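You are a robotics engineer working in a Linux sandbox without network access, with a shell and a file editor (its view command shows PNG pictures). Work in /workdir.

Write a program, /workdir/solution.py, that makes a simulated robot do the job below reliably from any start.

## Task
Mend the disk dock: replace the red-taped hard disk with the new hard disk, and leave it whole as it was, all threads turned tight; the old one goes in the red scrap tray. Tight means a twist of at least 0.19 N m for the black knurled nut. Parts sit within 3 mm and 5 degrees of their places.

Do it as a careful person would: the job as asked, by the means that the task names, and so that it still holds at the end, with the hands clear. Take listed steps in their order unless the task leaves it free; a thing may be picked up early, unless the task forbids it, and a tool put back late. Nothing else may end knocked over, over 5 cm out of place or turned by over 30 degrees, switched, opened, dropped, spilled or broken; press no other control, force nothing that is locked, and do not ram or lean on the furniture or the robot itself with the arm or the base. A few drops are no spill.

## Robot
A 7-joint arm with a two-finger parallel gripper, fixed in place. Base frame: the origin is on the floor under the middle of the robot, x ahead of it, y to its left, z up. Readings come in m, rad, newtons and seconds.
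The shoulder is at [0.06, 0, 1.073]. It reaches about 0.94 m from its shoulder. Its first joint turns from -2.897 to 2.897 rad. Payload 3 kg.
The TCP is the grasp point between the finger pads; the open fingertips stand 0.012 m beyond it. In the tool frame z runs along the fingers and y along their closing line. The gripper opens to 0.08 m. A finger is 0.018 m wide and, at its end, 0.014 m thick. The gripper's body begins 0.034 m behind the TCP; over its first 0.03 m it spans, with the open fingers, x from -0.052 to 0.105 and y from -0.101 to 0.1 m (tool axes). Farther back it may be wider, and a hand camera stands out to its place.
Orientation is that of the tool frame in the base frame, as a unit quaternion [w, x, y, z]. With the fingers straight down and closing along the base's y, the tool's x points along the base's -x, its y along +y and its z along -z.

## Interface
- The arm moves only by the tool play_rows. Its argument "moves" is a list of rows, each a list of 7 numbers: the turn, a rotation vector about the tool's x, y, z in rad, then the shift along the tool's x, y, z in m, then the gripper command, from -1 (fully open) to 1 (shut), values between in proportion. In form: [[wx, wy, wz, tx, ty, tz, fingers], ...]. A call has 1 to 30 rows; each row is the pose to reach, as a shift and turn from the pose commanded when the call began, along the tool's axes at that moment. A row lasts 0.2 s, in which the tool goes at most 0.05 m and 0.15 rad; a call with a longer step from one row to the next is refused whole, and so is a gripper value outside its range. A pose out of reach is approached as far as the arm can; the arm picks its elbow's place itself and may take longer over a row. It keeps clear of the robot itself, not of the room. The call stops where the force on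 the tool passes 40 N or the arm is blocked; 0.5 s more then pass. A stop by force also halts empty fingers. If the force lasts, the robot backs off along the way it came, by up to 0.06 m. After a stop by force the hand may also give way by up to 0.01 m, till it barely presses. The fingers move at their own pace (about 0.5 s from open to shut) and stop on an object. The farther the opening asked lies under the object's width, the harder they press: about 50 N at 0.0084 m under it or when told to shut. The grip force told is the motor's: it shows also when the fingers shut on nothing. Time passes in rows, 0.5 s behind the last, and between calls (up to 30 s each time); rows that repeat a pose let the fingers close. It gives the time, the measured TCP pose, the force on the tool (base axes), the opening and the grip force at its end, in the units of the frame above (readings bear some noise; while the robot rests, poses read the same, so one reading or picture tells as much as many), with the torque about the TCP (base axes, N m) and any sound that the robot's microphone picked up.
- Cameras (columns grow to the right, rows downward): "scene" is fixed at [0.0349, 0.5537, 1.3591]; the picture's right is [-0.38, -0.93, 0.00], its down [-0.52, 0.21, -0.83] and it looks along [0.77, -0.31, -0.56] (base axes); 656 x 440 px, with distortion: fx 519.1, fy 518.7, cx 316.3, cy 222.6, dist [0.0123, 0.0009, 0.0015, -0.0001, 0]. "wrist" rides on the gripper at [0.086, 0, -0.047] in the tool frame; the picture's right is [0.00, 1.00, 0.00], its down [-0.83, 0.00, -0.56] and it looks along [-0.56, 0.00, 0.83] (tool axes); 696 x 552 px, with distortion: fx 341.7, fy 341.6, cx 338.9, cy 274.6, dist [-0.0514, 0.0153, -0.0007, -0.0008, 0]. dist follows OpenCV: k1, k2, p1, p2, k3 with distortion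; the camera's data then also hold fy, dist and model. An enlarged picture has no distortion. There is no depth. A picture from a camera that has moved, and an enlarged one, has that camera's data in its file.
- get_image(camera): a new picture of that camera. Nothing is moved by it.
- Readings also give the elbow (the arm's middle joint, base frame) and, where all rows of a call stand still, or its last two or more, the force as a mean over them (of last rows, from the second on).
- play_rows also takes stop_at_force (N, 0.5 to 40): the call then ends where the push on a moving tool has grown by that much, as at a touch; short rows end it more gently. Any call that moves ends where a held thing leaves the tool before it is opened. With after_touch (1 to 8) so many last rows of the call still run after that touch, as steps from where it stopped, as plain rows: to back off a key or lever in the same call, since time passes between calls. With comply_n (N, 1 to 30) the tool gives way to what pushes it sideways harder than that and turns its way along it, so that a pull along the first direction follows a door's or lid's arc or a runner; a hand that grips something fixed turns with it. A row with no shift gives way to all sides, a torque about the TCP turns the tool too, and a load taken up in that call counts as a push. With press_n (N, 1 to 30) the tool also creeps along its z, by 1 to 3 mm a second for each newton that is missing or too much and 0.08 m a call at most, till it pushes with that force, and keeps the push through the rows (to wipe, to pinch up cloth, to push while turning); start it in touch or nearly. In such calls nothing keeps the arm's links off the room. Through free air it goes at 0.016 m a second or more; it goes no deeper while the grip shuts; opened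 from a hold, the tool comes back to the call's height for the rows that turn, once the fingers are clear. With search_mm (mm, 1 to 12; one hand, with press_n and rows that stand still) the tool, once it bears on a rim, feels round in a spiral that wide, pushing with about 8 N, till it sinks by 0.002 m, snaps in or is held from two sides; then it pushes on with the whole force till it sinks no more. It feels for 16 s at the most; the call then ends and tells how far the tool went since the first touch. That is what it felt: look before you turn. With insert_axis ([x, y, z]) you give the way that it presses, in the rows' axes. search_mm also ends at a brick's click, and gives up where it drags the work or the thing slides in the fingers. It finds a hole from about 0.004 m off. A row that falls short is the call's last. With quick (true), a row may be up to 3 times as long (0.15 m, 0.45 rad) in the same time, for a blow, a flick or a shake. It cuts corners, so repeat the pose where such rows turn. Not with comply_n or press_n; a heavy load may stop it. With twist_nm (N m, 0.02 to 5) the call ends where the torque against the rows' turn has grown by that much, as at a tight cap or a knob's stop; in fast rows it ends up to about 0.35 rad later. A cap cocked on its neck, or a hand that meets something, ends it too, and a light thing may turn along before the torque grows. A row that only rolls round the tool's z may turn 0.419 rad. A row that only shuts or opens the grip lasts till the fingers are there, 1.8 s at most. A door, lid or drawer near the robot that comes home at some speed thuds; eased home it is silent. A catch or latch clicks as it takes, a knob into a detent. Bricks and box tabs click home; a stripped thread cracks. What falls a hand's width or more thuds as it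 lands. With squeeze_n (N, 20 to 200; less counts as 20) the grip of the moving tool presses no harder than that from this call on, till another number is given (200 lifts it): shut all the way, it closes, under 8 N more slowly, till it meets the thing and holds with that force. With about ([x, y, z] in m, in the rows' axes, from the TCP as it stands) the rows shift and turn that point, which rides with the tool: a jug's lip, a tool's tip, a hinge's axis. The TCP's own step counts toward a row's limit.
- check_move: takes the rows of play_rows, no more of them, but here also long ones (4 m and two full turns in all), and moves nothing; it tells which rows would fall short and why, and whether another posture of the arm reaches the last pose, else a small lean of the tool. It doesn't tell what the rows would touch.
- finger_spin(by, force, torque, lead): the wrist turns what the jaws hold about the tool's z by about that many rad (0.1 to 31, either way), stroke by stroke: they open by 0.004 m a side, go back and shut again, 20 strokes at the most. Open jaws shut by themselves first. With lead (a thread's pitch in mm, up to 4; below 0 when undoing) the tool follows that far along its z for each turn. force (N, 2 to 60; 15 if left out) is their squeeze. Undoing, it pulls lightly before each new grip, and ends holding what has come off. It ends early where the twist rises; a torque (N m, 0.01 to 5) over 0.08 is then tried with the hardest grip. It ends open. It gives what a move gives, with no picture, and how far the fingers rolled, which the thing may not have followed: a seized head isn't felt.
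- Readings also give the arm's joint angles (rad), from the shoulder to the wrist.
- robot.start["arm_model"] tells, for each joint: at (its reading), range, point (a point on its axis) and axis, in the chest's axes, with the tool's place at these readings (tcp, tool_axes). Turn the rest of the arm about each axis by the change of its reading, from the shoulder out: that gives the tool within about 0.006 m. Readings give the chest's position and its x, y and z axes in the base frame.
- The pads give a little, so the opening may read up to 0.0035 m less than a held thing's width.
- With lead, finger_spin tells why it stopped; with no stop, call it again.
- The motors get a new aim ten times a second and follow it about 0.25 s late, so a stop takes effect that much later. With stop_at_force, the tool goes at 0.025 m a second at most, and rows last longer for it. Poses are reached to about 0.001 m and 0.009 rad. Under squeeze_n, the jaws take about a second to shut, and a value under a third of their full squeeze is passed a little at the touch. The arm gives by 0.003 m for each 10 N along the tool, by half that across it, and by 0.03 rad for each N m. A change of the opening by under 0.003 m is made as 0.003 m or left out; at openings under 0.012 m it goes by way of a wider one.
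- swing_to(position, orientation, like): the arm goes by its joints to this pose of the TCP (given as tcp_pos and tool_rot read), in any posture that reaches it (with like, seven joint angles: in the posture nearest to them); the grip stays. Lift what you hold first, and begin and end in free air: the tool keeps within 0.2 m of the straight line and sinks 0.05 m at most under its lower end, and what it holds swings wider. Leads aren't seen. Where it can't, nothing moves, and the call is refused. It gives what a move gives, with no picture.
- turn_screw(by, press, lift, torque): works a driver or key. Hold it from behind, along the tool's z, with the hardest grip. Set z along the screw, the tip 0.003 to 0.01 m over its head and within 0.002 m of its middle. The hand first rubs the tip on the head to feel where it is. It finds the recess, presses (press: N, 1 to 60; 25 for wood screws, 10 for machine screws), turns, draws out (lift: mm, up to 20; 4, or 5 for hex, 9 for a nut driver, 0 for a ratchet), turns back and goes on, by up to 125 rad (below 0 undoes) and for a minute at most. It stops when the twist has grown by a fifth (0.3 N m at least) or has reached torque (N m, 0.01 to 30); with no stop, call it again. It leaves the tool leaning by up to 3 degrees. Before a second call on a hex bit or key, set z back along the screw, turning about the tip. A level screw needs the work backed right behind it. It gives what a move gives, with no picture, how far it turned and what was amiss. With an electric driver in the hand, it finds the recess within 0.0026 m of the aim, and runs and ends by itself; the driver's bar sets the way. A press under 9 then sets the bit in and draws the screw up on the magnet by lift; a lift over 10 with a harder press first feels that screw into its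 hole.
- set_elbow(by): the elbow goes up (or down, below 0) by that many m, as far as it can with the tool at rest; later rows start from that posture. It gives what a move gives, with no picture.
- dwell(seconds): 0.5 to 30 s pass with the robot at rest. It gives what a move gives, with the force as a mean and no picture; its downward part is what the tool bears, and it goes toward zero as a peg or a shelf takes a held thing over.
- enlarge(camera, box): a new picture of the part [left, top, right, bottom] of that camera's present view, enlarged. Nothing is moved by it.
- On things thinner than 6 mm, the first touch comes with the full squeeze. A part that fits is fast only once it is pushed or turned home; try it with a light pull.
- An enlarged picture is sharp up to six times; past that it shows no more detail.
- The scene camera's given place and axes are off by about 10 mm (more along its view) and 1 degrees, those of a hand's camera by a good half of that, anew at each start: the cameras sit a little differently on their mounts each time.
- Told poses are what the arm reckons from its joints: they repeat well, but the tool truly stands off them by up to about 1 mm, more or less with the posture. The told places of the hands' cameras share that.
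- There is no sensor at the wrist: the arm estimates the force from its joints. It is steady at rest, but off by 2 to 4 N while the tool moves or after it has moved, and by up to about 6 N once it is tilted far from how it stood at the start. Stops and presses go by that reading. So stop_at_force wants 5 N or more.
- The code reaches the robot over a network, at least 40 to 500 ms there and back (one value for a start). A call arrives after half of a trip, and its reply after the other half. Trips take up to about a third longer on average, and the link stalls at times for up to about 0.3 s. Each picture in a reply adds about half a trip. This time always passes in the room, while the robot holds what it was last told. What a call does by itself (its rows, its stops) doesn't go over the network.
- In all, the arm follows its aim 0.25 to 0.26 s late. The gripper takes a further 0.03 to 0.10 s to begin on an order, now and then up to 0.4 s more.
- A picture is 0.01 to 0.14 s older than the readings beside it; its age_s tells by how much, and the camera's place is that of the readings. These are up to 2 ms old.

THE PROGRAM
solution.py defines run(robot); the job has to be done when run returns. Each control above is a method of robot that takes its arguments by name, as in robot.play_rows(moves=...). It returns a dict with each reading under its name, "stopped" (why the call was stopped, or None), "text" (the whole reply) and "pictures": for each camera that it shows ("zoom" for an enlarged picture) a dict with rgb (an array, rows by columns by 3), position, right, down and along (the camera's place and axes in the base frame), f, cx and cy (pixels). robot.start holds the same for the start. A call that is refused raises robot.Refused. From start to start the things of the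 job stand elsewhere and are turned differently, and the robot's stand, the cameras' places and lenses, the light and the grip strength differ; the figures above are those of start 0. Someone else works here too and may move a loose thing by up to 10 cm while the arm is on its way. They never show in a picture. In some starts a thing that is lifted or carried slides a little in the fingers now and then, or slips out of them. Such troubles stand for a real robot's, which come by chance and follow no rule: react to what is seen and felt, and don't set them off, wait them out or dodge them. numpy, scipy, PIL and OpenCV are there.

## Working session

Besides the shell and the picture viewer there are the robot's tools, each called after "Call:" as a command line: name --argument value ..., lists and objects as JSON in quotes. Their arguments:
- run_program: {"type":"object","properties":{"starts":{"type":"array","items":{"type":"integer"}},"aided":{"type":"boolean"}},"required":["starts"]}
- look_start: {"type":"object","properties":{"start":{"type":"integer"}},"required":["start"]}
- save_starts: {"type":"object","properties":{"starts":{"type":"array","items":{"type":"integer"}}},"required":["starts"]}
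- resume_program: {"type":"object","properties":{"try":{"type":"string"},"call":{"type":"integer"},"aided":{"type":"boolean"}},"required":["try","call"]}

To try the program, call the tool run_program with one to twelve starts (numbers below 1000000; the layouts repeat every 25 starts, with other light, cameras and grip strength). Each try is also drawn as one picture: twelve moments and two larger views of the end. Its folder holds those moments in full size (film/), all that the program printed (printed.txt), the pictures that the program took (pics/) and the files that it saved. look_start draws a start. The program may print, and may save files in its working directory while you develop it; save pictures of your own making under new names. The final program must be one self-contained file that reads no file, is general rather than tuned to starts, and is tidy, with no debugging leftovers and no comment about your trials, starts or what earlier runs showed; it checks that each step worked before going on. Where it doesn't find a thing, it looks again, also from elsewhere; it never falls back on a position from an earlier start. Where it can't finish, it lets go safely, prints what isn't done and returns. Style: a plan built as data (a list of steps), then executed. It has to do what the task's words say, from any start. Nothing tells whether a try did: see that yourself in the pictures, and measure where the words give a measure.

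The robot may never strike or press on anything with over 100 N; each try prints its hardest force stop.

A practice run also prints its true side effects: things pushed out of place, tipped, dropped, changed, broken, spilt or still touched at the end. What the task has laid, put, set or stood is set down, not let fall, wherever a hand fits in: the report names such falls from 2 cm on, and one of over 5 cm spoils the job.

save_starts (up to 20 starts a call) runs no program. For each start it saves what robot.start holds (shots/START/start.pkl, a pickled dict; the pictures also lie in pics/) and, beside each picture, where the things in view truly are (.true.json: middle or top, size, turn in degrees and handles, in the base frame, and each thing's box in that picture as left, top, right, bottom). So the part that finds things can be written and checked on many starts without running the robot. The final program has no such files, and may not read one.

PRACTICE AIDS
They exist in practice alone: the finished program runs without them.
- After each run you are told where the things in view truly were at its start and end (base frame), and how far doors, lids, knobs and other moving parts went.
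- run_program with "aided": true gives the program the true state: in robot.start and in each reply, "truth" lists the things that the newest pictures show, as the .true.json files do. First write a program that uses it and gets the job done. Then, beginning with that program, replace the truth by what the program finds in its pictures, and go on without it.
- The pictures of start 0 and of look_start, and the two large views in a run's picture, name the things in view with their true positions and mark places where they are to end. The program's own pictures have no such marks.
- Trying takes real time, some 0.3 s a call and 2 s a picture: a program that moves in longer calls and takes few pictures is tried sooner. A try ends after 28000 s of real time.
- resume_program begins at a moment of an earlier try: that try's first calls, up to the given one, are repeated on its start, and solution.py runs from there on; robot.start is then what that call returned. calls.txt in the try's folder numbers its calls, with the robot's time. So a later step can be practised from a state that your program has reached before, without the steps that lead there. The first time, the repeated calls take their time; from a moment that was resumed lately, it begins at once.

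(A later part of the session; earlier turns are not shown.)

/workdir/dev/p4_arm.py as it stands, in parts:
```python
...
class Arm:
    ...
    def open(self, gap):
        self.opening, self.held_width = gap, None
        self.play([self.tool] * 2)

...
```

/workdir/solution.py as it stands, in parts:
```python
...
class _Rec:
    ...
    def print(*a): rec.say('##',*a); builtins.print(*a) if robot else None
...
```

Call:
run_program --starts '[116,110,107,109,117,112,123,100,103,104,105,115]'

```text
start 116: the program ran to its end; ended at 781 s after 269 calls; force stops 0; side effects: none; picture: runs/025_start116/film.png
truly, at the start (base frame, m): disk dock middle [0.556, 0.364, 0.807], turned -67.0 degrees; blue hold-down bar middle [0.556, 0.364, 0.861], turned -67.0 degrees; hard disk middle [0.53, 0.424, 0.804], turned -67.0 degrees; hard disk middle [0.592, 0.181, 0.796], turned -101.0 degrees; hard disk middle [0.567, 0.338, 0.804], turned -67.0 degrees; hard disk middle [0.582, 0.303, 0.804], turned -67.0 degrees; black knurled nut middle [0.556, 0.364, 0.876], turned -67.0 degrees; red-taped hard disk middle [0.545, 0.389, 0.804], turned -67.0 degrees; red scrap tray top [0.576, 0.563, 0.744], turned -90.0 degrees; disk holder middle [0.592, 0.181, 0.756], turned -101.0 degrees
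truly, at the end (base frame, m): disk dock middle [0.556, 0.364, 0.807], turned -67.0 degrees; blue hold-down bar middle [0.556, 0.364, 0.861], turned -67.0 degrees; hard disk middle [0.53, 0.424, 0.804], turned -67.0 degrees; hard disk middle [0.545, 0.389, 0.804], turned -67.0 degrees; hard disk middle [0.567, 0.338, 0.804], turned -67.0 degrees; hard disk middle [0.582, 0.303, 0.804], turned -67.0 degrees; black knurled nut middle [0.556, 0.364, 0.876], turned -105.0 degrees; red-taped hard disk middle [0.579, 0.561, 0.751], turned -58.0 degrees; red scrap tray top [0.575, 0.567, 0.744], turned -92.0 degrees; red scrap tray middle [0.575, 0.567, 0.755], turned -92.0 degrees; disk holder middle [0.592, 0.181, 0.756], turned -101.0 degrees; leaflet middle [0.814, 0.425, 0.873], turned -97.0 degrees
Trying to put the bar back on its pins: the bar is no longer where it was.
Done: the dock is mended and the old disk is in the scrap tray.

start 110: the program ran to its end; ended at 733 s after 227 calls; force stops 0; side effects: none; picture: runs/025_start110/film.png
truly, at the start (base frame, m): disk dock middle [0.281, 0.642, 0.807], turned -24.0 degrees; blue hold-down bar middle [0.281, 0.642, 0.861], turned -24.0 degrees; hard disk middle [0.22, 0.669, 0.804], turned -24.0 degrees; hard disk middle [0.387, 0.435, 0.796], turned -15.0 degrees; hard disk middle [0.306, 0.63, 0.804], turned -24.0 degrees; hard disk middle [0.341, 0.615, 0.804], turned -24.0 degrees; black knurled nut middle [0.281, 0.642, 0.876], turned -24.0 degrees; red-taped hard disk middle [0.255, 0.653, 0.804], turned -24.0 degrees; red scrap tray top [0.151, 0.805, 0.744], turned -45.0 degrees; disk holder middle [0.387, 0.435, 0.756], turned -15.0 degrees; white tray middle [0.663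, 0.336, 0.758], turned -45.0 degrees
truly, at the end (base frame, m): disk dock middle [0.281, 0.642, 0.807], turned -24.0 degrees; blue hold-down bar middle [0.281, 0.642, 0.861], turned -24.0 degrees; hard disk middle [0.22, 0.669, 0.804], turned -24.0 degrees; hard disk middle [0.255, 0.653, 0.804], turned -24.0 degrees; hard disk middle [0.306, 0.63, 0.804], turned -24.0 degrees; hard disk middle [0.341, 0.615, 0.804], turned -24.0 degrees; black knurled nut middle [0.281, 0.642, 0.876], turned 44.0 degrees; red-taped hard disk middle [0.156, 0.807, 0.751], turned -4.0 degrees; red scrap tray top [0.148, 0.807, 0.744], turned -46.0 degrees; red scrap tray middle [0.148, 0.807, 0.755], turned -46.0 degrees
Done: the dock is mended and the old disk is in the scrap tray.

start 107: the program ran to its end; ended at 730 s after 242 calls; force stops 0; side effects: none; picture: runs/025_start107/film.png
truly, at the start (base frame, m): disk dock middle [0.19, 0.77, 0.807], turned -20.0 degrees; blue hold-down bar middle [0.19, 0.77, 0.861], turned -20.0 degrees; hard disk middle [0.128, 0.793, 0.804], turned -20.0 degrees; hard disk middle [0.368, 0.821, 0.796], turned 6.0 degrees; hard disk middle [0.216, 0.76, 0.804], turned -20.0 degrees; hard disk middle [0.252, 0.747, 0.804], turned -20.0 degrees; black knurled nut middle [0.19, 0.77, 0.876], turned -20.0 degrees; red-taped hard disk middle [0.164, 0.78, 0.804], turned -20.0 degrees; red scrap tray top [-0.013, 0.726, 0.744], turned 0.0 degrees
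truly, at the end (base frame, m): disk dock middle [0.19, 0.77, 0.807], turned -20.0 degrees; blue hold-down bar middle [0.19, 0.77, 0.861], turned -20.0 degrees; hard disk middle [0.128, 0.793, 0.804], turned -20.0 degrees; hard disk middle [0.164, 0.78, 0.804], turned -20.0 degrees; hard disk middle [0.216, 0.76, 0.804], turned -20.0 degrees; hard disk middle [0.252, 0.747, 0.804], turned -20.0 degrees; black knurled nut middle [0.19, 0.77, 0.876], turned 120.0 degrees; red-taped hard disk middle [-0.013, 0.729, 0.751], turned 91.0 degrees; red scrap tray top [-0.013, 0.726, 0.744], turned 0.0 degrees; red scrap tray middle [-0.013, 0.726, 0.755], turned 0.0 degrees; orange keycap middle [-0.23, 0.721, 0.746], turned 0.0 degrees; white keycap middle [-0.23, 0.666, 0.746], turned 0.0 degrees; leaflet middle [0.166, 1.065, 0.873], turned -15.0 degrees; black volume knob middle [-0.25, 0.816, 0.748], turned 0.0 degrees; green keycap middle [-0.28, 0.721, 0.746], turned 0.0 degrees
Done: the dock is mended and the old disk is in the scrap tray.

start 109: the program ran to its end; ended at 734 s after 276 calls; force stops 0; side effects: none; picture: runs/025_start109/film.png
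truly, at the start (base frame, m): disk dock middle [0.615, 0.353, 0.807], turned -55.0 degrees; blue hold-down bar middle [0.615, 0.353, 0.861], turned -55.0 degrees; hard disk middle [0.577, 0.407, 0.804], turned -55.0 degrees; hard disk middle [0.85, 0.319, 0.796], turned -71.0 degrees; hard disk middle [0.631, 0.33, 0.804], turned -55.0 degrees; hard disk middle [0.653, 0.299, 0.804], turned -55.0 degrees; black knurled nut middle [0.615, 0.353, 0.876], turned -55.0 degrees; red-taped hard disk middle [0.599, 0.376, 0.804], turned -55.0 degrees; red scrap tray top [0.469, 0.558, 0.744], turned -45.0 degrees; red scrap tray middle [0.469, 0.558, 0.755], turned -45.0 degrees; white keycap middle [0.273, 0.669, 0.746], turned -45.0 degrees; orange keycap middle [0.312, 0.708, 0.746], turned -45.0 degrees; red keycap middle [0.238, 0.704, 0.746], turned -45.0 degrees
truly, at the end (base frame, m): disk dock middle [0.615, 0.353, 0.807], turned -55.0 degrees; blue hold-down bar middle [0.615, 0.354, 0.861], turned -55.0 degrees; hard disk middle [0.577, 0.407, 0.804], turned -55.0 degrees; hard disk middle [0.599, 0.376, 0.804], turned -55.0 degrees; hard disk middle [0.631, 0.33, 0.804], turned -55.0 degrees; hard disk middle [0.653, 0.299, 0.804], turned -55.0 degrees; black knurled nut middle [0.615, 0.353, 0.876], turned 61.0 degrees; red-taped hard disk middle [0.47, 0.56, 0.751], turned 26.0 degrees; red scrap tray top [0.469, 0.558, 0.744], turned -45.0 degrees; red scrap tray middle [0.469, 0.558, 0.755], turned -45.0 degrees; leaflet middle [0.783, 0.669, 0.873], turned -62.0 degrees; white keycap middle [0.273, 0.669, 0.746], turned -45.0 degrees
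Trying to push the new disk home in the free slot: the holder is no longer where it was.
Done: the dock is mended and the old disk is in the scrap tray.

start 117: the program ran to its end; ended at 763 s after 275 calls; force stops 0; side effects: none; picture: runs/025_start117/film.png
truly, at the start (base frame, m): disk dock middle [0.291, 0.685, 0.807], turned -4.0 degrees; blue hold-down bar middle [0.291, 0.685, 0.861], turned -4.0 degrees; hard disk middle [0.225, 0.69, 0.804], turned -4.0 degrees; hard disk middle [0.542, 0.712, 0.796], turned -30.0 degrees; hard disk middle [0.319, 0.683, 0.804], turned -4.0 degrees; hard disk middle [0.357, 0.68, 0.804], turned -4.0 degrees; black knurled nut middle [0.291, 0.685, 0.876], turned -4.0 degrees; red-taped hard disk middle [0.263, 0.687, 0.804], turned -4.0 degrees; red scrap tray top [0.087, 0.726, 0.744], turned 0.0 degrees; white keycap middle [-0.13, 0.666, 0.746], turned 0.0 degrees; red keycap middle [-0.18, 0.666, 0.746], turned 0.0 degrees; blue keycap middle [-0.23, 0.666, 0.746], turned 0.0 degrees; orange keycap middle [-0.13, 0.721, 0.746], turned 0.0 degrees; green keycap middle [-0.18, 0.721, 0.746], turned 0.0 degrees
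truly, at the end (base frame, m): disk dock middle [0.291, 0.685, 0.807], turned -4.0 degrees; blue hold-down bar middle [0.291, 0.685, 0.861], turned -4.0 degrees; hard disk middle [0.225, 0.69, 0.804], turned -4.0 degrees; hard disk middle [0.263, 0.687, 0.804], turned -4.0 degrees; hard disk middle [0.319, 0.683, 0.804], turned -4.0 degrees; hard disk middle [0.357, 0.68, 0.804], turned -4.0 degrees; black knurled nut middle [0.291, 0.685, 0.876], turned 170.0 degrees; red-taped hard disk middle [0.086, 0.726, 0.751], turned -125.0 degrees; red scrap tray top [0.087, 0.726, 0.744], turned 0.0 degrees; red scrap tray middle [0.087, 0.726, 0.755], turned 0.0 degrees; leaflet middle [0.257, 0.929, 0.873], turned 2.0 degrees; white keycap middle [-0.13, 0.666, 0.746], turned 0.0 degrees; orange keycap middle [-0.13, 0.721, 0.746], turned 0.0 degrees; red keycap middle [-0.18, 0.666, 0.746], turned 0.0 degrees; black volume knob middle [-0.15, 0.816, 0.748], turned 0.0 degrees
Trying to lift off the bar and set it aside: it slipped out of the fingers.
Done: the dock is mended and the old disk is in the scrap tray.

start 112: the program ran to its end; ended at 1181 s after 283 calls; force stops 0; side effects: none; picture: runs/025_start112/film.png
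truly, at the start (base frame, m): disk dock middle [0.197, 0.747, 0.807], turned 32.0 degrees; blue hold-down bar middle [0.197, 0.747, 0.861], turned 32.0 degrees; hard disk middle [0.142, 0.711, 0.804], turned 32.0 degrees; hard disk middle [0.432, 0.795, 0.796], turned -31.0 degrees; hard disk middle [0.221, 0.762, 0.804], turned 32.0 degrees; hard disk middle [0.253, 0.782, 0.804], turned 32.0 degrees; black knurled nut middle [0.197, 0.747, 0.876], turned 32.0 degrees; red-taped hard disk middle [0.174, 0.732, 0.804], turned 32.0 degrees; red scrap tray top [-0.013, 0.726, 0.744], turned 0.0 degrees
truly, at the end (base frame, m): disk dock middle [0.197, 0.747, 0.807], turned 32.0 degrees; blue hold-down bar middle [0.197, 0.746, 0.861], turned 32.0 degrees; hard disk middle [0.142, 0.711, 0.804], turned 32.0 degrees; hard disk middle [0.174, 0.732, 0.804], turned 33.0 degrees; hard disk middle [0.221, 0.761, 0.804], turned 32.0 degrees; hard disk middle [0.253, 0.782, 0.804], turned 32.0 degrees; black knurled nut middle [0.197, 0.747, 0.876], turned -48.0 degrees; red-taped hard disk middle [-0.013, 0.726, 0.751], turned -2.0 degrees; red scrap tray top [-0.013, 0.726, 0.744], turned 0.0 degrees; red scrap tray middle [-0.013, 0.726, 0.755], turned 0.0 degrees; orange keycap middle [-0.23, 0.721, 0.746], turned 0.0 degrees; white keycap middle [-0.23, 0.666, 0.746], turned 0.0 degrees; leaflet middle [0.241, 1.008, 0.873], turned -11.0 degrees; black volume knob middle [-0.25, 0.816, 0.748], turned 0.0 degrees
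Trying to screw the nut on tight: the check shows that it has not worked.
Done: the dock is mended and the old disk is in the scrap tray.

start 123: the program ran to its end; ended at 807 s after 281 calls; force stops 0; side effects: none; picture: runs/025_start123/film.png
truly, at the start (base frame, m): disk dock middle [0.446, 0.654, 0.807], turned -17.0 degrees; blue hold-down bar middle [0.446, 0.654, 0.861], turned -17.0 degrees; hard disk middle [0.383, 0.673, 0.804], turned -17.0 degrees; hard disk middle [0.522, 0.467, 0.796], turned -30.0 degrees; hard disk middle [0.473, 0.646, 0.804], turned -17.0 degrees; hard disk middle [0.509, 0.635, 0.804], turned -17.0 degrees; black knurled nut middle [0.446, 0.654, 0.876], turned -17.0 degrees; red-taped hard disk middle [0.419, 0.662, 0.804], turned -17.0 degrees; red scrap tray top [0.295, 0.533, 0.744], turned 61.0 degrees; red scrap tray middle [0.295, 0.533, 0.755], turned 61.0 degrees
truly, at the end (base frame, m): disk dock middle [0.446, 0.654, 0.807], turned -17.0 degrees; blue hold-down bar middle [0.447, 0.654, 0.861], turned -17.0 degrees; hard disk middle [0.383, 0.673, 0.804], turned -17.0 degrees; hard disk middle [0.419, 0.662, 0.804], turned -17.0 degrees; hard disk middle [0.473, 0.646, 0.804], turned -17.0 degrees; hard disk middle [0.509, 0.635, 0.804], turned -17.0 degrees; black knurled nut middle [0.446, 0.654, 0.876], turned -37.0 degrees; red-taped hard disk middle [0.299, 0.532, 0.751], turned -25.0 degrees; red scrap tray top [0.295, 0.533, 0.744], turned 61.0 degrees; red scrap tray middle [0.295, 0.533, 0.755], turned 61.0 degrees; leaflet middle [0.565, 0.898, 0.873], turned -50.0 degrees; orange keycap middle [0.064, 0.885, 0.746], turned -45.0 degrees; disk holder middle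 [0.522, 0.467, 0.756], turned -30.0 degrees
Trying to lift off the bar and set it aside: it slipped out of the fingers.
Trying to lay the red-taped disk in the scrap tray: the dock is no longer where it was.
Done: the dock is mended and the old disk is in the scrap tray.

start 100: the program ran to its end; ended at 770 s after 255 calls; force stops 0; side effects: none; picture: runs/025_start100/film.png
truly, at the start (base frame, m): disk dock middle [0.737, 0.29, 0.807], turned -98.0 degrees; blue hold-down bar middle [0.737, 0.29, 0.861], turned -98.0 degrees; hard disk middle [0.746, 0.356, 0.804], turned -98.0 degrees; hard disk middle [0.804, 0.087, 0.796], turned -75.0 degrees; hard disk middle [0.734, 0.262, 0.804], turned -98.0 degrees; hard disk middle [0.729, 0.225, 0.804], turned -98.0 degrees; black knurled nut middle [0.737, 0.29, 0.876], turned -98.0 degrees; red-taped hard disk middle [0.741, 0.318, 0.804], turned -98.0 degrees; red scrap tray top [0.575, 0.452, 0.744], turned -45.0 degrees
truly, at the end (base frame, m): disk dock middle [0.737, 0.29, 0.807], turned -98.0 degrees; blue hold-down bar middle [0.737, 0.29, 0.861], turned -98.0 degrees; hard disk middle [0.746, 0.356, 0.804], turned -98.0 degrees; hard disk middle [0.741, 0.318, 0.804], turned -98.0 degrees; hard disk middle [0.734, 0.262, 0.804], turned -98.0 degrees; hard disk middle [0.729, 0.225, 0.804], turned -98.0 degrees; black knurled nut middle [0.737, 0.29, 0.876], turned -31.0 degrees; red-taped hard disk middle [0.574, 0.453, 0.751], turned 138.0 degrees; red scrap tray top [0.575, 0.452, 0.744], turned -45.0 degrees; red scrap tray middle [0.575, 0.452, 0.755], turned -45.0 degrees; leaflet middle [0.971, 0.52, 0.873], turned -62.0 degrees
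Trying to put the bar back on its pins: the bar is no longer where it was.
Done: the dock is mended and the old disk is in the scrap tray.

start 103: the program ran to its end; ended at 879 s after 278 calls; force stops 0; side effects: none; picture: runs/025_start103/film.png
truly, at the start (base frame, m): disk dock middle [0.61, 0.381, 0.807], turned -30.0 degrees; blue hold-down bar middle [0.61, 0.381, 0.861], turned -30.0 degrees; hard disk middle [0.552, 0.414, 0.804], turned -30.0 degrees; hard disk middle [0.751, 0.251, 0.796], turned -60.0 degrees; hard disk middle [0.634, 0.368, 0.804], turned -30.0 degrees; hard disk middle [0.667, 0.349, 0.804], turned -30.0 degrees; black knurled nut middle [0.61, 0.381, 0.876], turned -30.0 degrees; red-taped hard disk middle [0.585, 0.395, 0.804], turned -30.0 degrees; red scrap tray top [0.433, 0.523, 0.744], turned -45.0 degrees; red scrap tray middle [0.433, 0.523, 0.755], turned -45.0 degrees; white keycap middle [0.238, 0.634, 0.746], turned -45.0 degrees; orange keycap middle [0.276, 0.672, 0.746], turned -45.0 degrees; red keycap middle [0.202, 0.669, 0.746], turned -45.0 degrees
truly, at the end (base frame, m): disk dock middle [0.61, 0.381, 0.807], turned -30.0 degrees; blue hold-down bar middle [0.61, 0.381, 0.861], turned -29.0 degrees; hard disk middle [0.552, 0.414, 0.804], turned -30.0 degrees; hard disk middle [0.585, 0.395, 0.804], turned -29.0 degrees; hard disk middle [0.634, 0.368, 0.804], turned -30.0 degrees; hard disk middle [0.667, 0.349, 0.804], turned -30.0 degrees; black knurled nut middle [0.61, 0.381, 0.876], turned 120.0 degrees; red-taped hard disk middle [0.435, 0.525, 0.751], turned 50.0 degrees; red scrap tray top [0.433, 0.523, 0.744], turned -45.0 degrees; red scrap tray middle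 [0.433, 0.523, 0.755], turned -45.0 degrees; orange keycap middle [0.276, 0.672, 0.746], turned -45.0 degrees; white keycap middle [0.238, 0.634, 0.746], turned -45.0 degrees; leaflet middle [0.853, 0.481, 0.873], turned -49.0 degrees
Trying to put the bar back on its pins: it slipped out of the fingers.
Done: the dock is mended and the old disk is in the scrap tray.

start 104: the program ran to its end; ended at 764 s after 251 calls; force stops 0; side effects: none; picture: runs/025_start104/film.png
truly, at the start (base frame, m): disk dock middle [0.61, 0.444, 0.807], turned -95.0 degrees; blue hold-down bar middle [0.61, 0.444, 0.861], turned -95.0 degrees; hard disk middle [0.616, 0.509, 0.804], turned -95.0 degrees; hard disk middle [0.735, 0.324, 0.796], turned -56.0 degrees; hard disk middle [0.608, 0.416, 0.804], turned -95.0 degrees; hard disk middle [0.605, 0.378, 0.804], turned -95.0 degrees; black knurled nut middle [0.61, 0.444, 0.876], turned -95.0 degrees; red-taped hard disk middle [0.613, 0.471, 0.804], turned -95.0 degrees; red scrap tray top [0.398, 0.558, 0.744], turned -45.0 degrees; white keycap middle [0.202, 0.669, 0.746], turned -45.0 degrees; red keycap middle [0.167, 0.704, 0.746], turned -45.0 degrees; blue keycap middle [0.132, 0.74, 0.746], turned -45.0 degrees; orange keycap middle [0.241, 0.708, 0.746], turned -45.0 degrees; green keycap middle [0.206, 0.743, 0.746], turned -45.0 degrees; yellow keycap middle [0.17, 0.779, 0.746], turned -45.0 degrees; red scrap tray middle [0.398, 0.558, 0.755], turned -45.0 degrees
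truly, at the end (base frame, m): disk dock middle [0.61, 0.443, 0.807], turned -95.0 degrees; blue hold-down bar middle [0.61, 0.444, 0.861], turned -95.0 degrees; hard disk middle [0.616, 0.509, 0.804], turned -95.0 degrees; hard disk middle [0.613, 0.471, 0.804], turned -95.0 degrees; hard disk middle [0.608, 0.416, 0.804], turned -95.0 degrees; hard disk middle [0.605, 0.378, 0.804], turned -95.0 degrees; black knurled nut middle [0.61, 0.443, 0.876], turned 45.0 degrees; red-taped hard disk middle [0.397, 0.558, 0.751], turned -161.0 degrees; red scrap tray top [0.398, 0.558, 0.744], turned -45.0 degrees; red scrap tray middle [0.398, 0.558, 0.755], turned -45.0 degrees; leaflet middle [0.811, 0.608, 0.873], turned -47.0 degrees
Done: the dock is mended and the old disk is in the scrap tray.

start 105: the program ran to its end; ended at 725 s after 260 calls; force stops 0; side effects: none; picture: runs/025_start105/film.png
truly, at the start (base frame, m): disk dock middle [0.267, 0.718, 0.807], turned -27.0 degrees; blue hold-down bar middle [0.267, 0.718, 0.861], turned -27.0 degrees; hard disk middle [0.208, 0.747, 0.804], turned -27.0 degrees; hard disk middle [0.445, 0.703, 0.796], turned 1.0 degrees; hard disk middle [0.292, 0.705, 0.804], turned -27.0 degrees; hard disk middle [0.326, 0.688, 0.804], turned -27.0 degrees; black knurled nut middle [0.267, 0.718, 0.876], turned -27.0 degrees; red-taped hard disk middle [0.242, 0.73, 0.804], turned -27.0 degrees; red scrap tray top [0.037, 0.726, 0.744], turned 0.0 degrees; white keycap middle [-0.18, 0.666, 0.746], turned 0.0 degrees; red keycap middle [-0.23, 0.666, 0.746], turned 0.0 degrees; blue keycap middle [-0.28, 0.666, 0.746], turned 0.0 degrees
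truly, at the end (base frame, m): disk dock middle [0.267, 0.718, 0.807], turned -27.0 degrees; blue hold-down bar middle [0.268, 0.717, 0.861], turned -27.0 degrees; hard disk middle [0.208, 0.747, 0.804], turned -27.0 degrees; hard disk middle [0.242, 0.73, 0.804], turned -27.0 degrees; hard disk middle [0.292, 0.705, 0.804], turned -27.0 degrees; hard disk middle [0.326, 0.688, 0.804], turned -27.0 degrees; black knurled nut middle [0.267, 0.718, 0.876], turned -157.0 degrees; red-taped hard disk middle [0.036, 0.726, 0.751], turned 7.0 degrees; red scrap tray top [0.037, 0.726, 0.744], turned 0.0 degrees; red scrap tray middle [0.037, 0.726, 0.755], turned 0.0 degrees
Done: the dock is mended and the old disk is in the scrap tray.

start 115: the program ran to its end; ended at 805 s after 259 calls; force stops 0; side effects: none; picture: runs/025_start115/film.png
truly, at the start (base frame, m): disk dock middle [0.261, 0.671, 0.807], turned 31.0 degrees; blue hold-down bar middle [0.261, 0.671, 0.861], turned 31.0 degrees; hard disk middle [0.205, 0.637, 0.804], turned 31.0 degrees; hard disk middle [0.454, 0.707, 0.796], turned 19.0 degrees; hard disk middle [0.286, 0.685, 0.804], turned 31.0 degrees; hard disk middle [0.318, 0.704, 0.804], turned 31.0 degrees; black knurled nut middle [0.261, 0.671, 0.876], turned 31.0 degrees; red-taped hard disk middle [0.237, 0.657, 0.804], turned 31.0 degrees; red scrap tray top [0.037, 0.726, 0.744], turned 0.0 degrees
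truly, at the end (base frame, m): disk dock middle [0.261, 0.671, 0.807], turned 31.0 degrees; blue hold-down bar middle [0.262, 0.67, 0.861], turned 30.0 degrees; hard disk middle [0.205, 0.637, 0.804], turned 31.0 degrees; hard disk middle [0.237, 0.657, 0.804], turned 31.0 degrees; hard disk middle [0.286, 0.685, 0.804], turned 31.0 degrees; hard disk middle [0.318, 0.704, 0.804], turned 31.0 degrees; black knurled nut middle [0.261, 0.671, 0.876], turned 54.0 degrees; red-taped hard disk middle [0.036, 0.726, 0.751], turned 88.0 degrees; red scrap tray top [0.037, 0.726, 0.744], turned 0.0 degrees; red scrap tray middle [0.037, 0.726, 0.755], turned 0.0 degrees; white keycap middle [-0.18, 0.666, 0.746], turned 0.0 degrees; orange keycap middle [-0.18, 0.721, 0.746], turned 0.0 degrees
Done: the dock is mended and the old disk is in the scrap tray.
```

```bash
cd /workdir && grep -n -E 'finger|##|seated|FOUND' runs/025_start112/log.txt | cut -c1-260
```

```text
49:38 finger {by: -31, lead: -1.0, force: 25, torque: 1.0} t 114.2 [0.1975, 0.7467, 0.8839] F [-0.4, -1.0, -0.3] g 0.0387 q7 -3.252   -15.359
50:39 finger {by: -31, lead: -1.0, force: 25, torque: 1.0} t 188.8 [0.1973, 0.7471, 0.8876] F [-0.7, -0.4, 1.2] g 0.0375 q7 -3.266   -15.708
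51:40 finger {by: -31, lead: -1.0, force: 25, torque: 1.0} t 233.6 [0.1971, 0.7466, 0.8937] F [0.3, 0.2, 0.6] g 0.0236 q7 -3.257 STOP it has come off its thread and is still held  -9.425
224:   seated 0.97 [-0.1 -0.2  0.2]
273:   seated 0.99 [-0.2 -0.4  0.5]
296:210 finger {by: 25, lead: 1.0, torque: 0.12} t 580.8 [0.1975, 0.7464, 0.883] F [-0.1, -1.1, -0.1] g 0.0378 q7 1.88   18.326
297:211 finger {by: 25, lead: 1.0, torque: 0.12} t 646.9 [0.1975, 0.7466, 0.8815] F [0.2, -0.7, 1.1] g 0.0378 q7 1.887   15.708
298:212 finger {by: 25, lead: 1.0, torque: 0.12} t 681.2 [0.1976, 0.7463, 0.881] F [-0.6, -1.4, 0.7] g 0.0378 q7 -0.684 STOP the twist at the wrist rose to the torque asked for  3.194
299:213 finger {by: 1.5, lead: 1.0, torque: 0.23} t 690.0 [0.1964, 0.7455, 0.881] F [0.5, -0.2, 0.8] g 0.0375 q7 0.716   1.501
300:214 finger {by: 1.5, lead: 1.0, torque: 0.29} t 704.4 [0.1979, 0.746, 0.8805] F [-1.6, 0.8, -0.5] g 0.0391 q7 1.14   1.501
315:## Trying to screw the nut on tight: the check shows that it has not worked.
345:245 finger {by: -31, lead: -1.0, force: 25, torque: 1.0} t 814.6 [0.1972, 0.7471, 0.8828] F [-1.3, 0.4, 0.5] g 0.0378 q7 -3.417   -15.533
346:246 finger {by: -31, lead: -1.0, force: 25, torque: 1.0} t 888.7 [0.1973, 0.7466, 0.8855] F [-0.1, 0.5, 0.1] g 0.0378 q7 -3.262   -15.533
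347:247 finger {by: -31, lead: -1.0, force: 25, torque: 1.0} t 933.5 [0.1971, 0.7463, 0.8922] F [-1.0, -0.8, 0.6] g 0.0236 q7 -3.262 STOP it has come off its thread and is still held  -9.425
364:258 finger {by: 25, lead: 1.0, torque: 0.12} t 1014.9 [0.1974, 0.7465, 0.8856] F [0.3, -0.4, 0.4] g 0.0378 q7 1.874   18.326
365:259 finger {by: 25, lead: 1.0, torque: 0.12} t 1080.4 [0.1969, 0.7468, 0.8835] F [-0.3, -0.6, 1.2] g 0.0378 q7 1.897   15.708
366:260 finger {by: 25, lead: 1.0, torque: 0.12} t 1114.6 [0.1974, 0.7464, 0.8827] F [-0.2, 0.2, 0.6] g 0.0378 q7 -0.642 STOP the twist at the wrist rose to the torque asked for  3.211
367:261 finger {by: 1.5, lead: 1.0, torque: 0.23} t 1126.9 [0.1973, 0.7465, 0.8829] F [-1.2, -0.3, -0.3] g 0.0378 q7 -0.565 STOP the twist at the wrist rose to the torque asked for  0.017
368:262 finger {by: 1.5, lead: 1.0, torque: 0.29} t 1143.2 [0.1974, 0.7466, 0.8832] F [0.0, -0.7, 0.2] g 0.0369 q7 0.986   1.501
388:   seated 1.0 [ 0.1 -0.3 -0.3]
400:## Done: the dock is mended and the old disk is in the scrap tray.
```

```bash
cd /workdir && for r in runs/025_*; do echo $r; grep -E '^[0-9]+ finger' $r/log.txt | tail -4 | sed -E 's/.*\{by: ([-0-9.]+).*torque: ([0-9.]+)\}.* (\[[-0-9., ]+\]) F.* q7 [-0-9.]+ (.*)/   \1 \2 \3 \4/' | cut -c1-200; done
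```

```text
runs/025_start100
   25 0.12 [0.7372, 0.2904, 0.8809]   15.708
   25 0.12 [0.7369, 0.2901, 0.8793] STOP the twist at the wrist rose to the torque asked for  4.555
   1.5 0.23 [0.7372, 0.2905, 0.8792] STOP the twist at the wrist rose to the torque asked for  0.192
   1.5 0.29 [0.7358, 0.2905, 0.8796]   1.501
runs/025_start103
   25 0.12 [0.6098, 0.3807, 0.8821]   15.708
   25 0.12 [0.6099, 0.3817, 0.8819] STOP the twist at the wrist rose to the torque asked for  3.211
   1.5 0.23 [0.6102, 0.382, 0.8819] STOP the twist at the wrist rose to the torque asked for  0.035
   1.5 0.29 [0.6121, 0.3806, 0.8816]   1.501
runs/025_start104
   25 0.12 [0.6107, 0.4427, 0.8812]   15.533
   25 0.12 [0.6105, 0.4432, 0.881] STOP the twist at the wrist rose to the torque asked for  5.114
   1.5 0.23 [0.6108, 0.4436, 0.8811] STOP the twist at the wrist rose to the torque asked for  0.035
   1.5 0.29 [0.6113, 0.4431, 0.8812] STOP the twist at the wrist rose to the torque asked for  1.047
runs/025_start105
   25 0.12 [0.2668, 0.7177, 0.8811]   15.708
   25 0.12 [0.2677, 0.7172, 0.8799] STOP the twist at the wrist rose to the torque asked for  4.555
   1.5 0.23 [0.2678, 0.7169, 0.8798] STOP the twist at the wrist rose to the torque asked for  0.017
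   1.5 0.29 [0.2676, 0.7172, 0.8797] STOP the twist at the wrist rose to the torque asked for  0.017
runs/025_start107
   25 0.12 [0.1893, 0.7706, 0.8792]   15.533
   25 0.12 [0.1897, 0.7699, 0.8793] STOP the twist at the wrist rose to the torque asked for  4.468
   1.5 0.23 [0.1897, 0.7697, 0.8794] STOP the twist at the wrist rose to the torque asked for  0.838
   1.5 0.29 [0.1897, 0.7696, 0.8794] STOP the twist at the wrist rose to the torque asked for  0.035
runs/025_start109
   25 0.12 [0.6148, 0.3528, 0.8804]   15.708
   25 0.12 [0.6146, 0.3532, 0.8798] STOP the twist at the wrist rose to the torque asked for  3.648
   1.5 0.23 [0.6147, 0.3538, 0.8799] STOP the twist at the wrist rose to the torque asked for  0.035
   1.5 0.29 [0.6149, 0.3541, 0.8797] STOP the twist at the wrist rose to the torque asked for  0.035
runs/025_start110
   25 0.12 [0.2807, 0.6421, 0.8824]   15.708
   25 0.12 [0.2813, 0.6413, 0.8821] STOP the twist at the wrist rose to the torque asked for  4.084
   1.5 0.23 [0.2811, 0.6414, 0.8821] STOP the twist at the wrist rose to the torque asked for  0.017
   1.5 0.29 [0.2806, 0.6419, 0.8822]   1.501
runs/025_start112
   25 0.12 [0.1969, 0.7468, 0.8835]   15.708
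   25 0.12 [0.1974, 0.7464, 0.8827] STOP the twist at the wrist rose to the torque asked for  3.211
   1.5 0.23 [0.1973, 0.7465, 0.8829] STOP the twist at the wrist rose to the torque asked for  0.017
   1.5 0.29 [0.1974, 0.7466, 0.8832]   1.501
runs/025_start115
   25 0.12 [0.2622, 0.6707, 0.8807]   15.708
   25 0.12 [0.2619, 0.6709, 0.8801] STOP the twist at the wrist rose to the torque asked for  2.374
   1.5 0.23 [0.2626, 0.6709, 0.88] STOP the twist at the wrist rose to the torque asked for  0.297
   1.5 0.29 [0.2619, 0.6708, 0.8802] STOP the twist at the wrist rose to the torque asked for  0.035
runs/025_start116
   25 0.12 [0.5565, 0.3623, 0.8853]   16.406
   25 0.12 [0.5563, 0.363, 0.8845] STOP the twist at the wrist rose to the torque asked for  3.648
   1.5 0.23 [0.5564, 0.363, 0.8844] STOP the twist at the wrist rose to the torque asked for  0.297
   1.5 0.29 [0.5564, 0.363, 0.8844] STOP the twist at the wrist rose to the torque asked for  0.017
runs/025_start117
   25 0.12 [0.2903, 0.6852, 0.8791]   15.533
   25 0.12 [0.2898, 0.6851, 0.88] STOP the twist at the wrist rose to the torque asked for  3.822
   1.5 0.23 [0.2905, 0.6848, 0.8798] STOP the twist at the wrist rose to the torque asked for  0.75
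   1.5 0.29 [0.291, 0.6849, 0.8799]   1.501
runs/025_start123
   25 0.12 [0.4457, 0.6541, 0.8812]   15.882
   25 0.12 [0.446, 0.6538, 0.8812] STOP the twist at the wrist rose to the torque asked for  3.648
   1.5 0.23 [0.446, 0.6538, 0.881] STOP the twist at the wrist rose to the torque asked for  0.017
   1.5 0.29 [0.4457, 0.6536, 0.8811]   1.501
```

```bash
cd /workdir && grep -n finger_spin runs/025_start112/calls.txt | cut -c1-160
cat > dev/exp_twist.py <<'EOF'
import numpy as np
def run(robot):
    def show(tag, r):
        nut=[(t['yaw'],t['centre']) for t in r.get('truth',[]) if 'nut' in t['name'] and 'centre' in t]
        print(tag, 'T',r['wrist_torque'], 'F',r.get('mean force',r['ft_force']), 'g',r['finger_gap'],r['grasp_force'],'q7',r['joint angles'][6], r['stopped'] or '', nut[:1])
    show('start',robot.start)
    r=robot.dwell(seconds=1); show('open',r); print(r['text'][:900])
    show('open',robot.dwell(seconds=1))
    show('shut',robot.play_rows(moves=[[0,0,0,0,0,0,1]]*4,squeeze_n=200))
    show('dwell',robot.dwell(seconds=1))
    for i in range(30):
        a=0.02 if i<10 else 0.05
        show('turn %d'%i,robot.play_rows(moves=[[0,0,a,0,0,0,1]]*3))
    show('open',robot.play_rows(moves=[[0,0,0,0,0,0,0]]*4))
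    show('open',robot.dwell(seconds=1))
EOF
cp dev/exp_twist.py solution.py
```

```text
38:38 114.2 s finger_spin
39:39 188.8 s finger_spin
40:40 233.6 s finger_spin
210:210 580.8 s finger_spin
211:211 646.9 s finger_spin
212:212 681.2 s finger_spin
213:213 690.0 s finger_spin
214:214 704.4 s finger_spin
245:245 814.6 s finger_spin
246:246 888.7 s finger_spin
247:247 933.5 s finger_spin
258:258 1014.9 s finger_spin
259:259 1080.4 s finger_spin
260:260 1114.6 s finger_spin
261:261 1126.9 s finger_spin
262:262 1143.2 s finger_spin
```

Call:
resume_program --try "025_start112" --call 212 --aided true

```text
start 112: the program ran to its end; ended at 727 s after 36 calls; force stops 0; side effects: none; picture: runs/026_start112/film.png
truly, at the start (base frame, m): disk dock middle [0.197, 0.747, 0.807], turned 32.0 degrees; blue hold-down bar middle [0.197, 0.747, 0.861], turned 32.0 degrees; hard disk middle [0.142, 0.711, 0.804], turned 32.0 degrees; hard disk middle [0.432, 0.795, 0.796], turned -31.0 degrees; hard disk middle [0.221, 0.762, 0.804], turned 32.0 degrees; hard disk middle [0.253, 0.782, 0.804], turned 32.0 degrees; black knurled nut middle [0.197, 0.747, 0.876], turned 32.0 degrees; red-taped hard disk middle [0.174, 0.732, 0.804], turned 32.0 degrees; red scrap tray top [-0.013, 0.726, 0.744], turned 0.0 degrees
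truly, at the end (base frame, m): disk dock middle [0.197, 0.747, 0.807], turned 32.0 degrees; blue hold-down bar middle [0.197, 0.747, 0.861], turned 33.0 degrees; hard disk middle [0.142, 0.711, 0.804], turned 32.0 degrees; hard disk middle [0.174, 0.732, 0.804], turned 33.0 degrees; hard disk middle [0.221, 0.762, 0.804], turned 32.0 degrees; hard disk middle [0.253, 0.782, 0.804], turned 32.0 degrees; black knurled nut middle [0.197, 0.747, 0.876], turned -59.0 degrees; red-taped hard disk middle [-0.013, 0.726, 0.751], turned -2.0 degrees; red scrap tray top [-0.013, 0.726, 0.744], turned 0.0 degrees; red scrap tray middle [-0.013, 0.726, 0.755], turned 0.0 degrees; leaflet middle [0.241, 1.008, 0.873], turned -11.0 degrees; disk holder middle [0.432, 0.795, 0.756], turned -31.0 degrees; orange keycap middle [-0.23, 0.721, 0.746], turned 0.0 degrees
 0.747, 0.876])]
turn 9 T [-0.01, 0.17, 0.48] F [-0.51, -1.48, 0.2] g 0.0232 49.7 q7 -0.499  [(-44.0, [0.197, 0.747, 0.876])]
turn 10 T [-0.16, 0.29, 0.28] F [-0.03, -0.88, 0.77] g 0.0232 50.2 q7 -0.456  [(-47.0, [0.197, 0.747, 0.876])]
turn 11 T [0.04, 0.06, 0.3] F [0.13, 0.64, 0.13] g 0.0232 50.0 q7 -0.41  [(-49.0, [0.197, 0.747, 0.876])]
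turn 12 T [-0.23, 0.01, 0.47] F [-0.59, 0.76, -0.14] g 0.0232 50.3 q7 -0.365  [(-51.0, [0.197, 0.747, 0.876])]
turn 13 T [-0.14, 0.11, 0.32] F [0.16, 0.77, -0.23] g 0.0232 50.1 q7 -0.323  [(-53.0, [0.197, 0.747, 0.876])]
turn 14 T [-0.15, 0.22, 0.57] F [0.52, 0.65, 0.41] g 0.0232 50.5 q7 -0.278  [(-56.0, [0.197, 0.747, 0.876])]
turn 15 T [0.01, 0.14, 0.37] F [0.24, -0.12, 0.22] g 0.0232 50.4 q7 -0.225  [(-58.0, [0.197, 0.747, 0.876])]
turn 16 T [0.08, -0.1, 0.47] F [0.21, -1.58, -0.5] g 0.0232 49.6 q7 -0.183  [(-58.0, [0.197, 0.747, 0.876])]
turn 17 T [0.05, -0.16, 0.37] F [-1.09, -0.79, 0.19] g 0.0236 49.8 q7 -0.131  [(-58.0, [0.197, 0.747, 0.876])]
turn 18 T [0.08, -0.18, 0.35] F [-0.29, -1.27, 1.39] g 0.0236 50.1 q7 -0.087  [(-58.0, [0.197, 0.747, 0.876])]
turn 19 T [0.07, -0.07, 0.33] F [0.89, -0.83, 0.31] g 0.0236 50.1 q7 -0.04  [(-58.0, [0.197, 0.747, 0.876])]
turn 20 T [-0.05, 0.0, 0.28] F [0.1, -0.22, 0.41] g 0.0239 50.2 q7 0.009  [(-58.0, [0.197, 0.747, 0.876])]
turn 21 T [0.09, -0.23, 0.27] F [-0.6, -0.7, 1.32] g 0.0239 50.2 q7 0.054  [(-58.0, [0.197, 0.747, 0.876])]
turn 22 T [0.17, 0.2, 0.22] F [0.22, -1.12, 1.89] g 0.0239 50.4 q7 0.105  [(-58.0, [0.197, 0.747, 0.876])]
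turn 23 T [0.1, 0.13, 0.27] F [0.37, 0.2, 1.19] g 0.0239 49.6 q7 0.147  [(-58.0, [0.197, 0.747, 0.876])]
turn 24 T [-0.07, 0.18, 0.32] F [0.99, -0.4, 0.59] g 0.0239 50.1 q7 0.197  [(-58.0, [0.197, 0.747, 0.876])]
turn 25 T [0.01, 0.04, 0.34] F [-0.08, 0.11, 0.87] g 0.0239 49.5 q7 0.243  [(-58.0, [0.197, 0.747, 0.876])]
turn 26 T [0.02, 0.08, 0.26] F [0.43, -0.88, 0.77] g 0.0239 49.6 q7 0.291  [(-58.0, [0.197, 0.747, 0.876])]
turn 27 T [-0.06, 0.11, 0.33] F [0.79, -0.13, -0.98] g 0.0239 49.3 q7 0.339  [(-58.0, [0.197, 0.747, 0.876])]
turn 28 T [0.02, 0.11, 0.06] F [0.17, 0.05, 0.19] g 0.0236 49.8 q7 0.384  [(-58.0, [0.197, 0.747, 0.876])]
turn 29 T [0.0, 0.16, 0.17] F [0.0, 0.04, 1.06] g 0.0236 49.8 q7 0.429  [(-59.0, [0.197, 0.747, 0.876])]
open T [0.05, 0.0, -0.04] F [0.3, -0.1, 1.29] g 0.0397 0.0 q7 0.438  [(-59.0, [0.197, 0.747, 0.876])]
open T [0.07, 0.0, -0.06] F [0.29, -0.1, 1.36] g 0.0397 0.1 q7 0.438  [(-59.0, [0.197, 0.747, 0.876])]
```

```bash
cd /workdir && head -32 runs/026_start112/printed.txt | cut -c1-220
```

```text
start T [-0.02, 0.1, -0.11] F [-0.51, -1.45, 0.62] g 0.0378 0.1 q7 -0.684 the twist at the wrist rose to the torque asked for [(-35.0, [0.197, 0.747, 0.876])]
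open T [-0.01, 0.1, -0.1] F [-0.52, -1.35, 0.6] g 0.0378 0.1 q7 -0.684  [(-35.0, [0.197, 0.747, 0.876])]
time_s: 682.8
tcp_pos: [0.1977, 0.7461, 0.8811]
tool_rot: [-0.001, 0.904, -0.427, 0.001]
ft_force: [-0.5, -1.3, 0.5]
mean force: [-0.52, -1.35, 0.6]
wrist_torque: [-0.01, 0.1, -0.1]
finger_gap: 0.0378
grasp_force: 0.1
joint angles: [1.094, 0.944, 0.456, 1.196, -0.417, 1.091, -0.684]
elbow: [0.1649, 0.2828, 1.1981]
chest position: [-0.0001, 0.0001, 1.0729]
chest axes: [[1.0, 0.0, 0.0], [0.0, 1.0, 0.0], [0.0, 0.0, 1.0]]
open T [-0.01, 0.11, -0.09] F [-0.52, -1.33, 0.59] g 0.0378 0.2 q7 -0.684  [(-35.0, [0.197, 0.747, 0.876])]
shut T [-0.11, 0.26, 0.04] F [-0.66, -1.4, 0.8] g 0.0232 50.5 q7 -0.682  [(-35.0, [0.197, 0.747, 0.876])]
dwell T [0.18, -0.16, -0.22] F [-0.75, -1.39, 0.82] g 0.0232 50.4 q7 -0.684  [(-34.0, [0.197, 0.747, 0.876])]
turn 0 T [0.19, -0.07, 0.02] F [-0.81, -1.58, 1.49] g 0.0232 50.1 q7 -0.668  [(-35.0, [0.197, 0.747, 0.876])]
turn 1 T [-0.07, 0.33, 0.14] F [-1.08, -1.49, 0.95] g 0.0232 50.2 q7 -0.649  [(-36.0, [0.197, 0.747, 0.876])]
turn 2 T [0.09, 0.07, -0.03] F [-0.84, -1.46, 1.58] g 0.0232 50.3 q7 -0.632  [(-37.0, [0.197, 0.747, 0.876])]
turn 3 T [0.25, 0.01, 0.17] F [-0.26, -1.58, 0.92] g 0.0232 50.3 q7 -0.609  [(-38.0, [0.197, 0.747, 0.876])]
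turn 4 T [0.3, -0.1, 0.14] F [-0.29, -1.97, 0.23] g 0.0232 50.1 q7 -0.593  [(-39.0, [0.197, 0.747, 0.876])]
turn 5 T [0.29, -0.33, 0.14] F [-1.06, -1.48, -0.03] g 0.0232 49.8 q7 -0.572  [(-40.0, [0.197, 0.747, 0.876])]
turn 6 T [-0.22, 0.25, 0.21] F [-0.61, -0.96, 0.32] g 0.0232 49.6 q7 -0.553  [(-41.0, [0.197, 0.747, 0.876])]
turn 7 T [0.03, 0.04, 0.28] F [-0.85, -1.31, 0.2] g 0.0232 49.2 q7 -0.539  [(-42.0, [0.197, 0.747, 0.876])]
turn 8 T [0.18, -0.12, 0.01] F [-0.26, -1.28, -0.61] g 0.0232 50.1 q7 -0.517  [(-43.0, [0.197, 0.747, 0.876])]
turn 9 T [-0.01, 0.17, 0.48] F [-0.51, -1.48, 0.2] g 0.0232 49.7 q7 -0.499  [(-44.0, [0.197, 0.747, 0.876])]
turn 10 T [-0.16, 0.29, 0.28] F [-0.03, -0.88, 0.77] g 0.0232 50.2 q7 -0.456  [(-47.0, [0.197, 0.747, 0.876])]
turn 11 T [0.04, 0.06, 0.3] F [0.13, 0.64, 0.13] g 0.0232 50.0 q7 -0.41  [(-49.0, [0.197, 0.747, 0.876])]
turn 12 T [-0.23, 0.01, 0.47] F [-0.59, 0.76, -0.14] g 0.0232 50.3 q7 -0.365  [(-51.0, [0.197, 0.747, 0.876])]
turn 13 T [-0.14, 0.11, 0.32] F [0.16, 0.77, -0.23] g 0.0232 50.1 q7 -0.323  [(-53.0, [0.197, 0.747, 0.876])]
turn 14 T [-0.15, 0.22, 0.57] F [0.52, 0.65, 0.41] g 0.0232 50.5 q7 -0.278  [(-56.0, [0.197, 0.747, 0.876])]
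```

```bash
cd /workdir && cat > /tmp/tw.py <<'EOF'
import pickle,glob
for d in sorted(glob.glob('runs/02[1-4]_start*')):
    try: L=pickle.load(open(d+'/rec.pkl','rb'))
    except Exception: continue
    g=max(r.get('grasp_force',0) for n,k,r in L)
    out=[]
    for i,(n,k,r) in enumerate(L):
        if n=='finger_spin' and k['by']>0 and (k['by']<2 or r['stopped']):
            nut=[t['yaw'] for t in r.get('truth',[]) if 'nut' in t['name'] and 'centre' in t]
            out.append((k['torque'],bool(r['stopped']),round(r['fingers rolled'],2),nut[:1],round(r['time_s']-L[i-1][2].get('time_s',0))))
    if out: print(d[5:],g,out[-3:])
EOF
python3 /tmp/tw.py
```

```text
021_start10 38.6 [(0.12, True, 3.67, [71.0], 33), (0.23, True, 0.56, [65.0], 14), (0.29, True, 1.34, [58.0], 18)]
021_start11 40.7 [(0.12, True, 4.99, [-103.0], 36), (0.23, True, 0.04, [-113.0], 12), (0.29, True, 0.04, [-114.0], 12)]
021_start5 38.8 [(0.12, True, 4.55, [179.0], 35), (0.23, True, 0.3, [173.0], 13), (0.29, True, 0.02, [165.0], 12)]
022_start1 42.6 [(0.12, True, 3.21, [55.0], 34), (0.23, True, 0.02, [55.0], 12), (0.29, False, 1.5, [48.0], 9)]
022_start12 38.9 [(0.12, True, 3.23, [19.0], 33), (0.23, True, 0.14, [6.0], 12), (0.29, True, 0.02, [5.0], 12)]
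022_start14 38.0 [(0.12, True, 4.82, [121.0], 61), (0.23, True, 0.63, [117.0], 16), (0.29, True, 0.04, [114.0], 12)]
022_start16 39.8 [(0.12, True, 3.65, [-48.0], 34), (0.23, True, 0.68, [-48.0], 15), (0.29, True, 0.02, [-49.0], 13)]
022_start18 49.6 [(0.12, True, 3.65, [156.0], 34), (0.23, True, 0.04, [154.0], 12), (0.29, True, 0.02, [153.0], 12)]
022_start2 47.7 [(0.12, True, 2.57, [64.0], 33), (0.23, True, 0.72, [9.0], 16), (0.29, True, 0.23, [3.0], 13)]
022_start20 42.6 [(0.12, True, 3.65, [168.0], 35), (0.23, True, 0.04, [164.0], 12), (0.29, False, 1.5, [156.0], 9)]
022_start21 43.6 [(0.12, True, 3.33, [173.0], 35), (0.23, True, 0.73, [160.0], 16), (0.29, False, 1.5, [157.0], 9)]
022_start22 37.7 [(0.12, True, 2.37, [-70.0], 25), (0.23, True, 0.47, [-76.0], 14), (0.29, True, 0.04, [-83.0], 17)]
022_start24 49.5 [(0.12, True, 3.21, [12.0], 34), (0.23, False, 1.5, [2.0], 9), (0.29, True, 0.04, [2.0], 13)]
022_start8 36.5 [(0.12, True, 3.21, [-46.0], 32), (0.23, True, 0.04, [-46.0], 12), (0.29, True, 0.04, [-46.0], 12)]
023_start19 39.7 [(0.12, True, 3.65, [72.0], 34), (0.23, True, 0.02, [64.0], 12), (0.29, False, 1.5, [63.0], 17)]
023_start6 48.6 [(0.12, True, 2.37, [70.0], 25), (0.23, True, 1.34, [60.0], 19), (0.29, False, 1.5, [56.0], 16)]
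024_start0 50.6 [(0.12, True, 4.55, [13.0], 36), (0.23, True, 0.37, [6.0], 14), (0.29, False, 1.5, [3.0], 9)]
024_start13 42.8 [(0.12, True, 3.82, [61.0], 35), (0.23, True, 0.04, [56.0], 12), (0.29, False, 1.5, [53.0], 17)]
024_start23 47.7 [(0.12, True, 3.65, [115.0], 42), (0.23, True, 0.04, [106.0], 14), (0.29, True, 0.04, [104.0], 12)]
024_start9 42.8 [(0.12, True, 3.65, [51.0], 35), (0.23, True, 0.66, [47.0], 14), (0.29, True, 0.3, [38.0], 14)]
```

```bash
cd /workdir && grep finger_spin runs/022_start8/calls.txt | tail -3; grep finger_spin runs/022_start16/calls.txt | tail -3
cat > dev/exp_twist.py <<'EOF'
import numpy as np
def run(robot):
    def show(tag, r, n=7):
        rs=[r]+[robot.dwell(seconds=0.5) for _ in range(n)]
        T=np.array([q['wrist_torque'][2] for q in rs]); r=rs[-1]
        nut=[t['yaw'] for w in ('nut','bar','dock') for t in r.get('truth',[]) if w in t['name'] and 'centre' in t]
        print(tag, 'T %.2f sd %.2f first %.2f'%(T.mean(),T.std(),T[0]),'g',r['finger_gap'],r['grasp_force'],'q7',r['joint angles'][6], nut)
    show('open',robot.start,2)
    show('shut',robot.play_rows(moves=[[0,0,0,0,0,0,1]]*4,squeeze_n=200))
    for i in range(18):
        a=0.03 if i<6 else 0.08
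        show('turn %d'%i,robot.play_rows(moves=[[0,0,a,0,0,0,1]]*2))
    show('open',robot.play_rows(moves=[[0,0,0,0,0,0,0]]*4),2)
EOF
cp dev/exp_twist.py solution.py
```

```text
226 687.0 s finger_spin
227 698.8 s finger_spin
228 710.3 s finger_spin
230 763.1 s finger_spin
231 778.2 s finger_spin
232 790.8 s finger_spin
```

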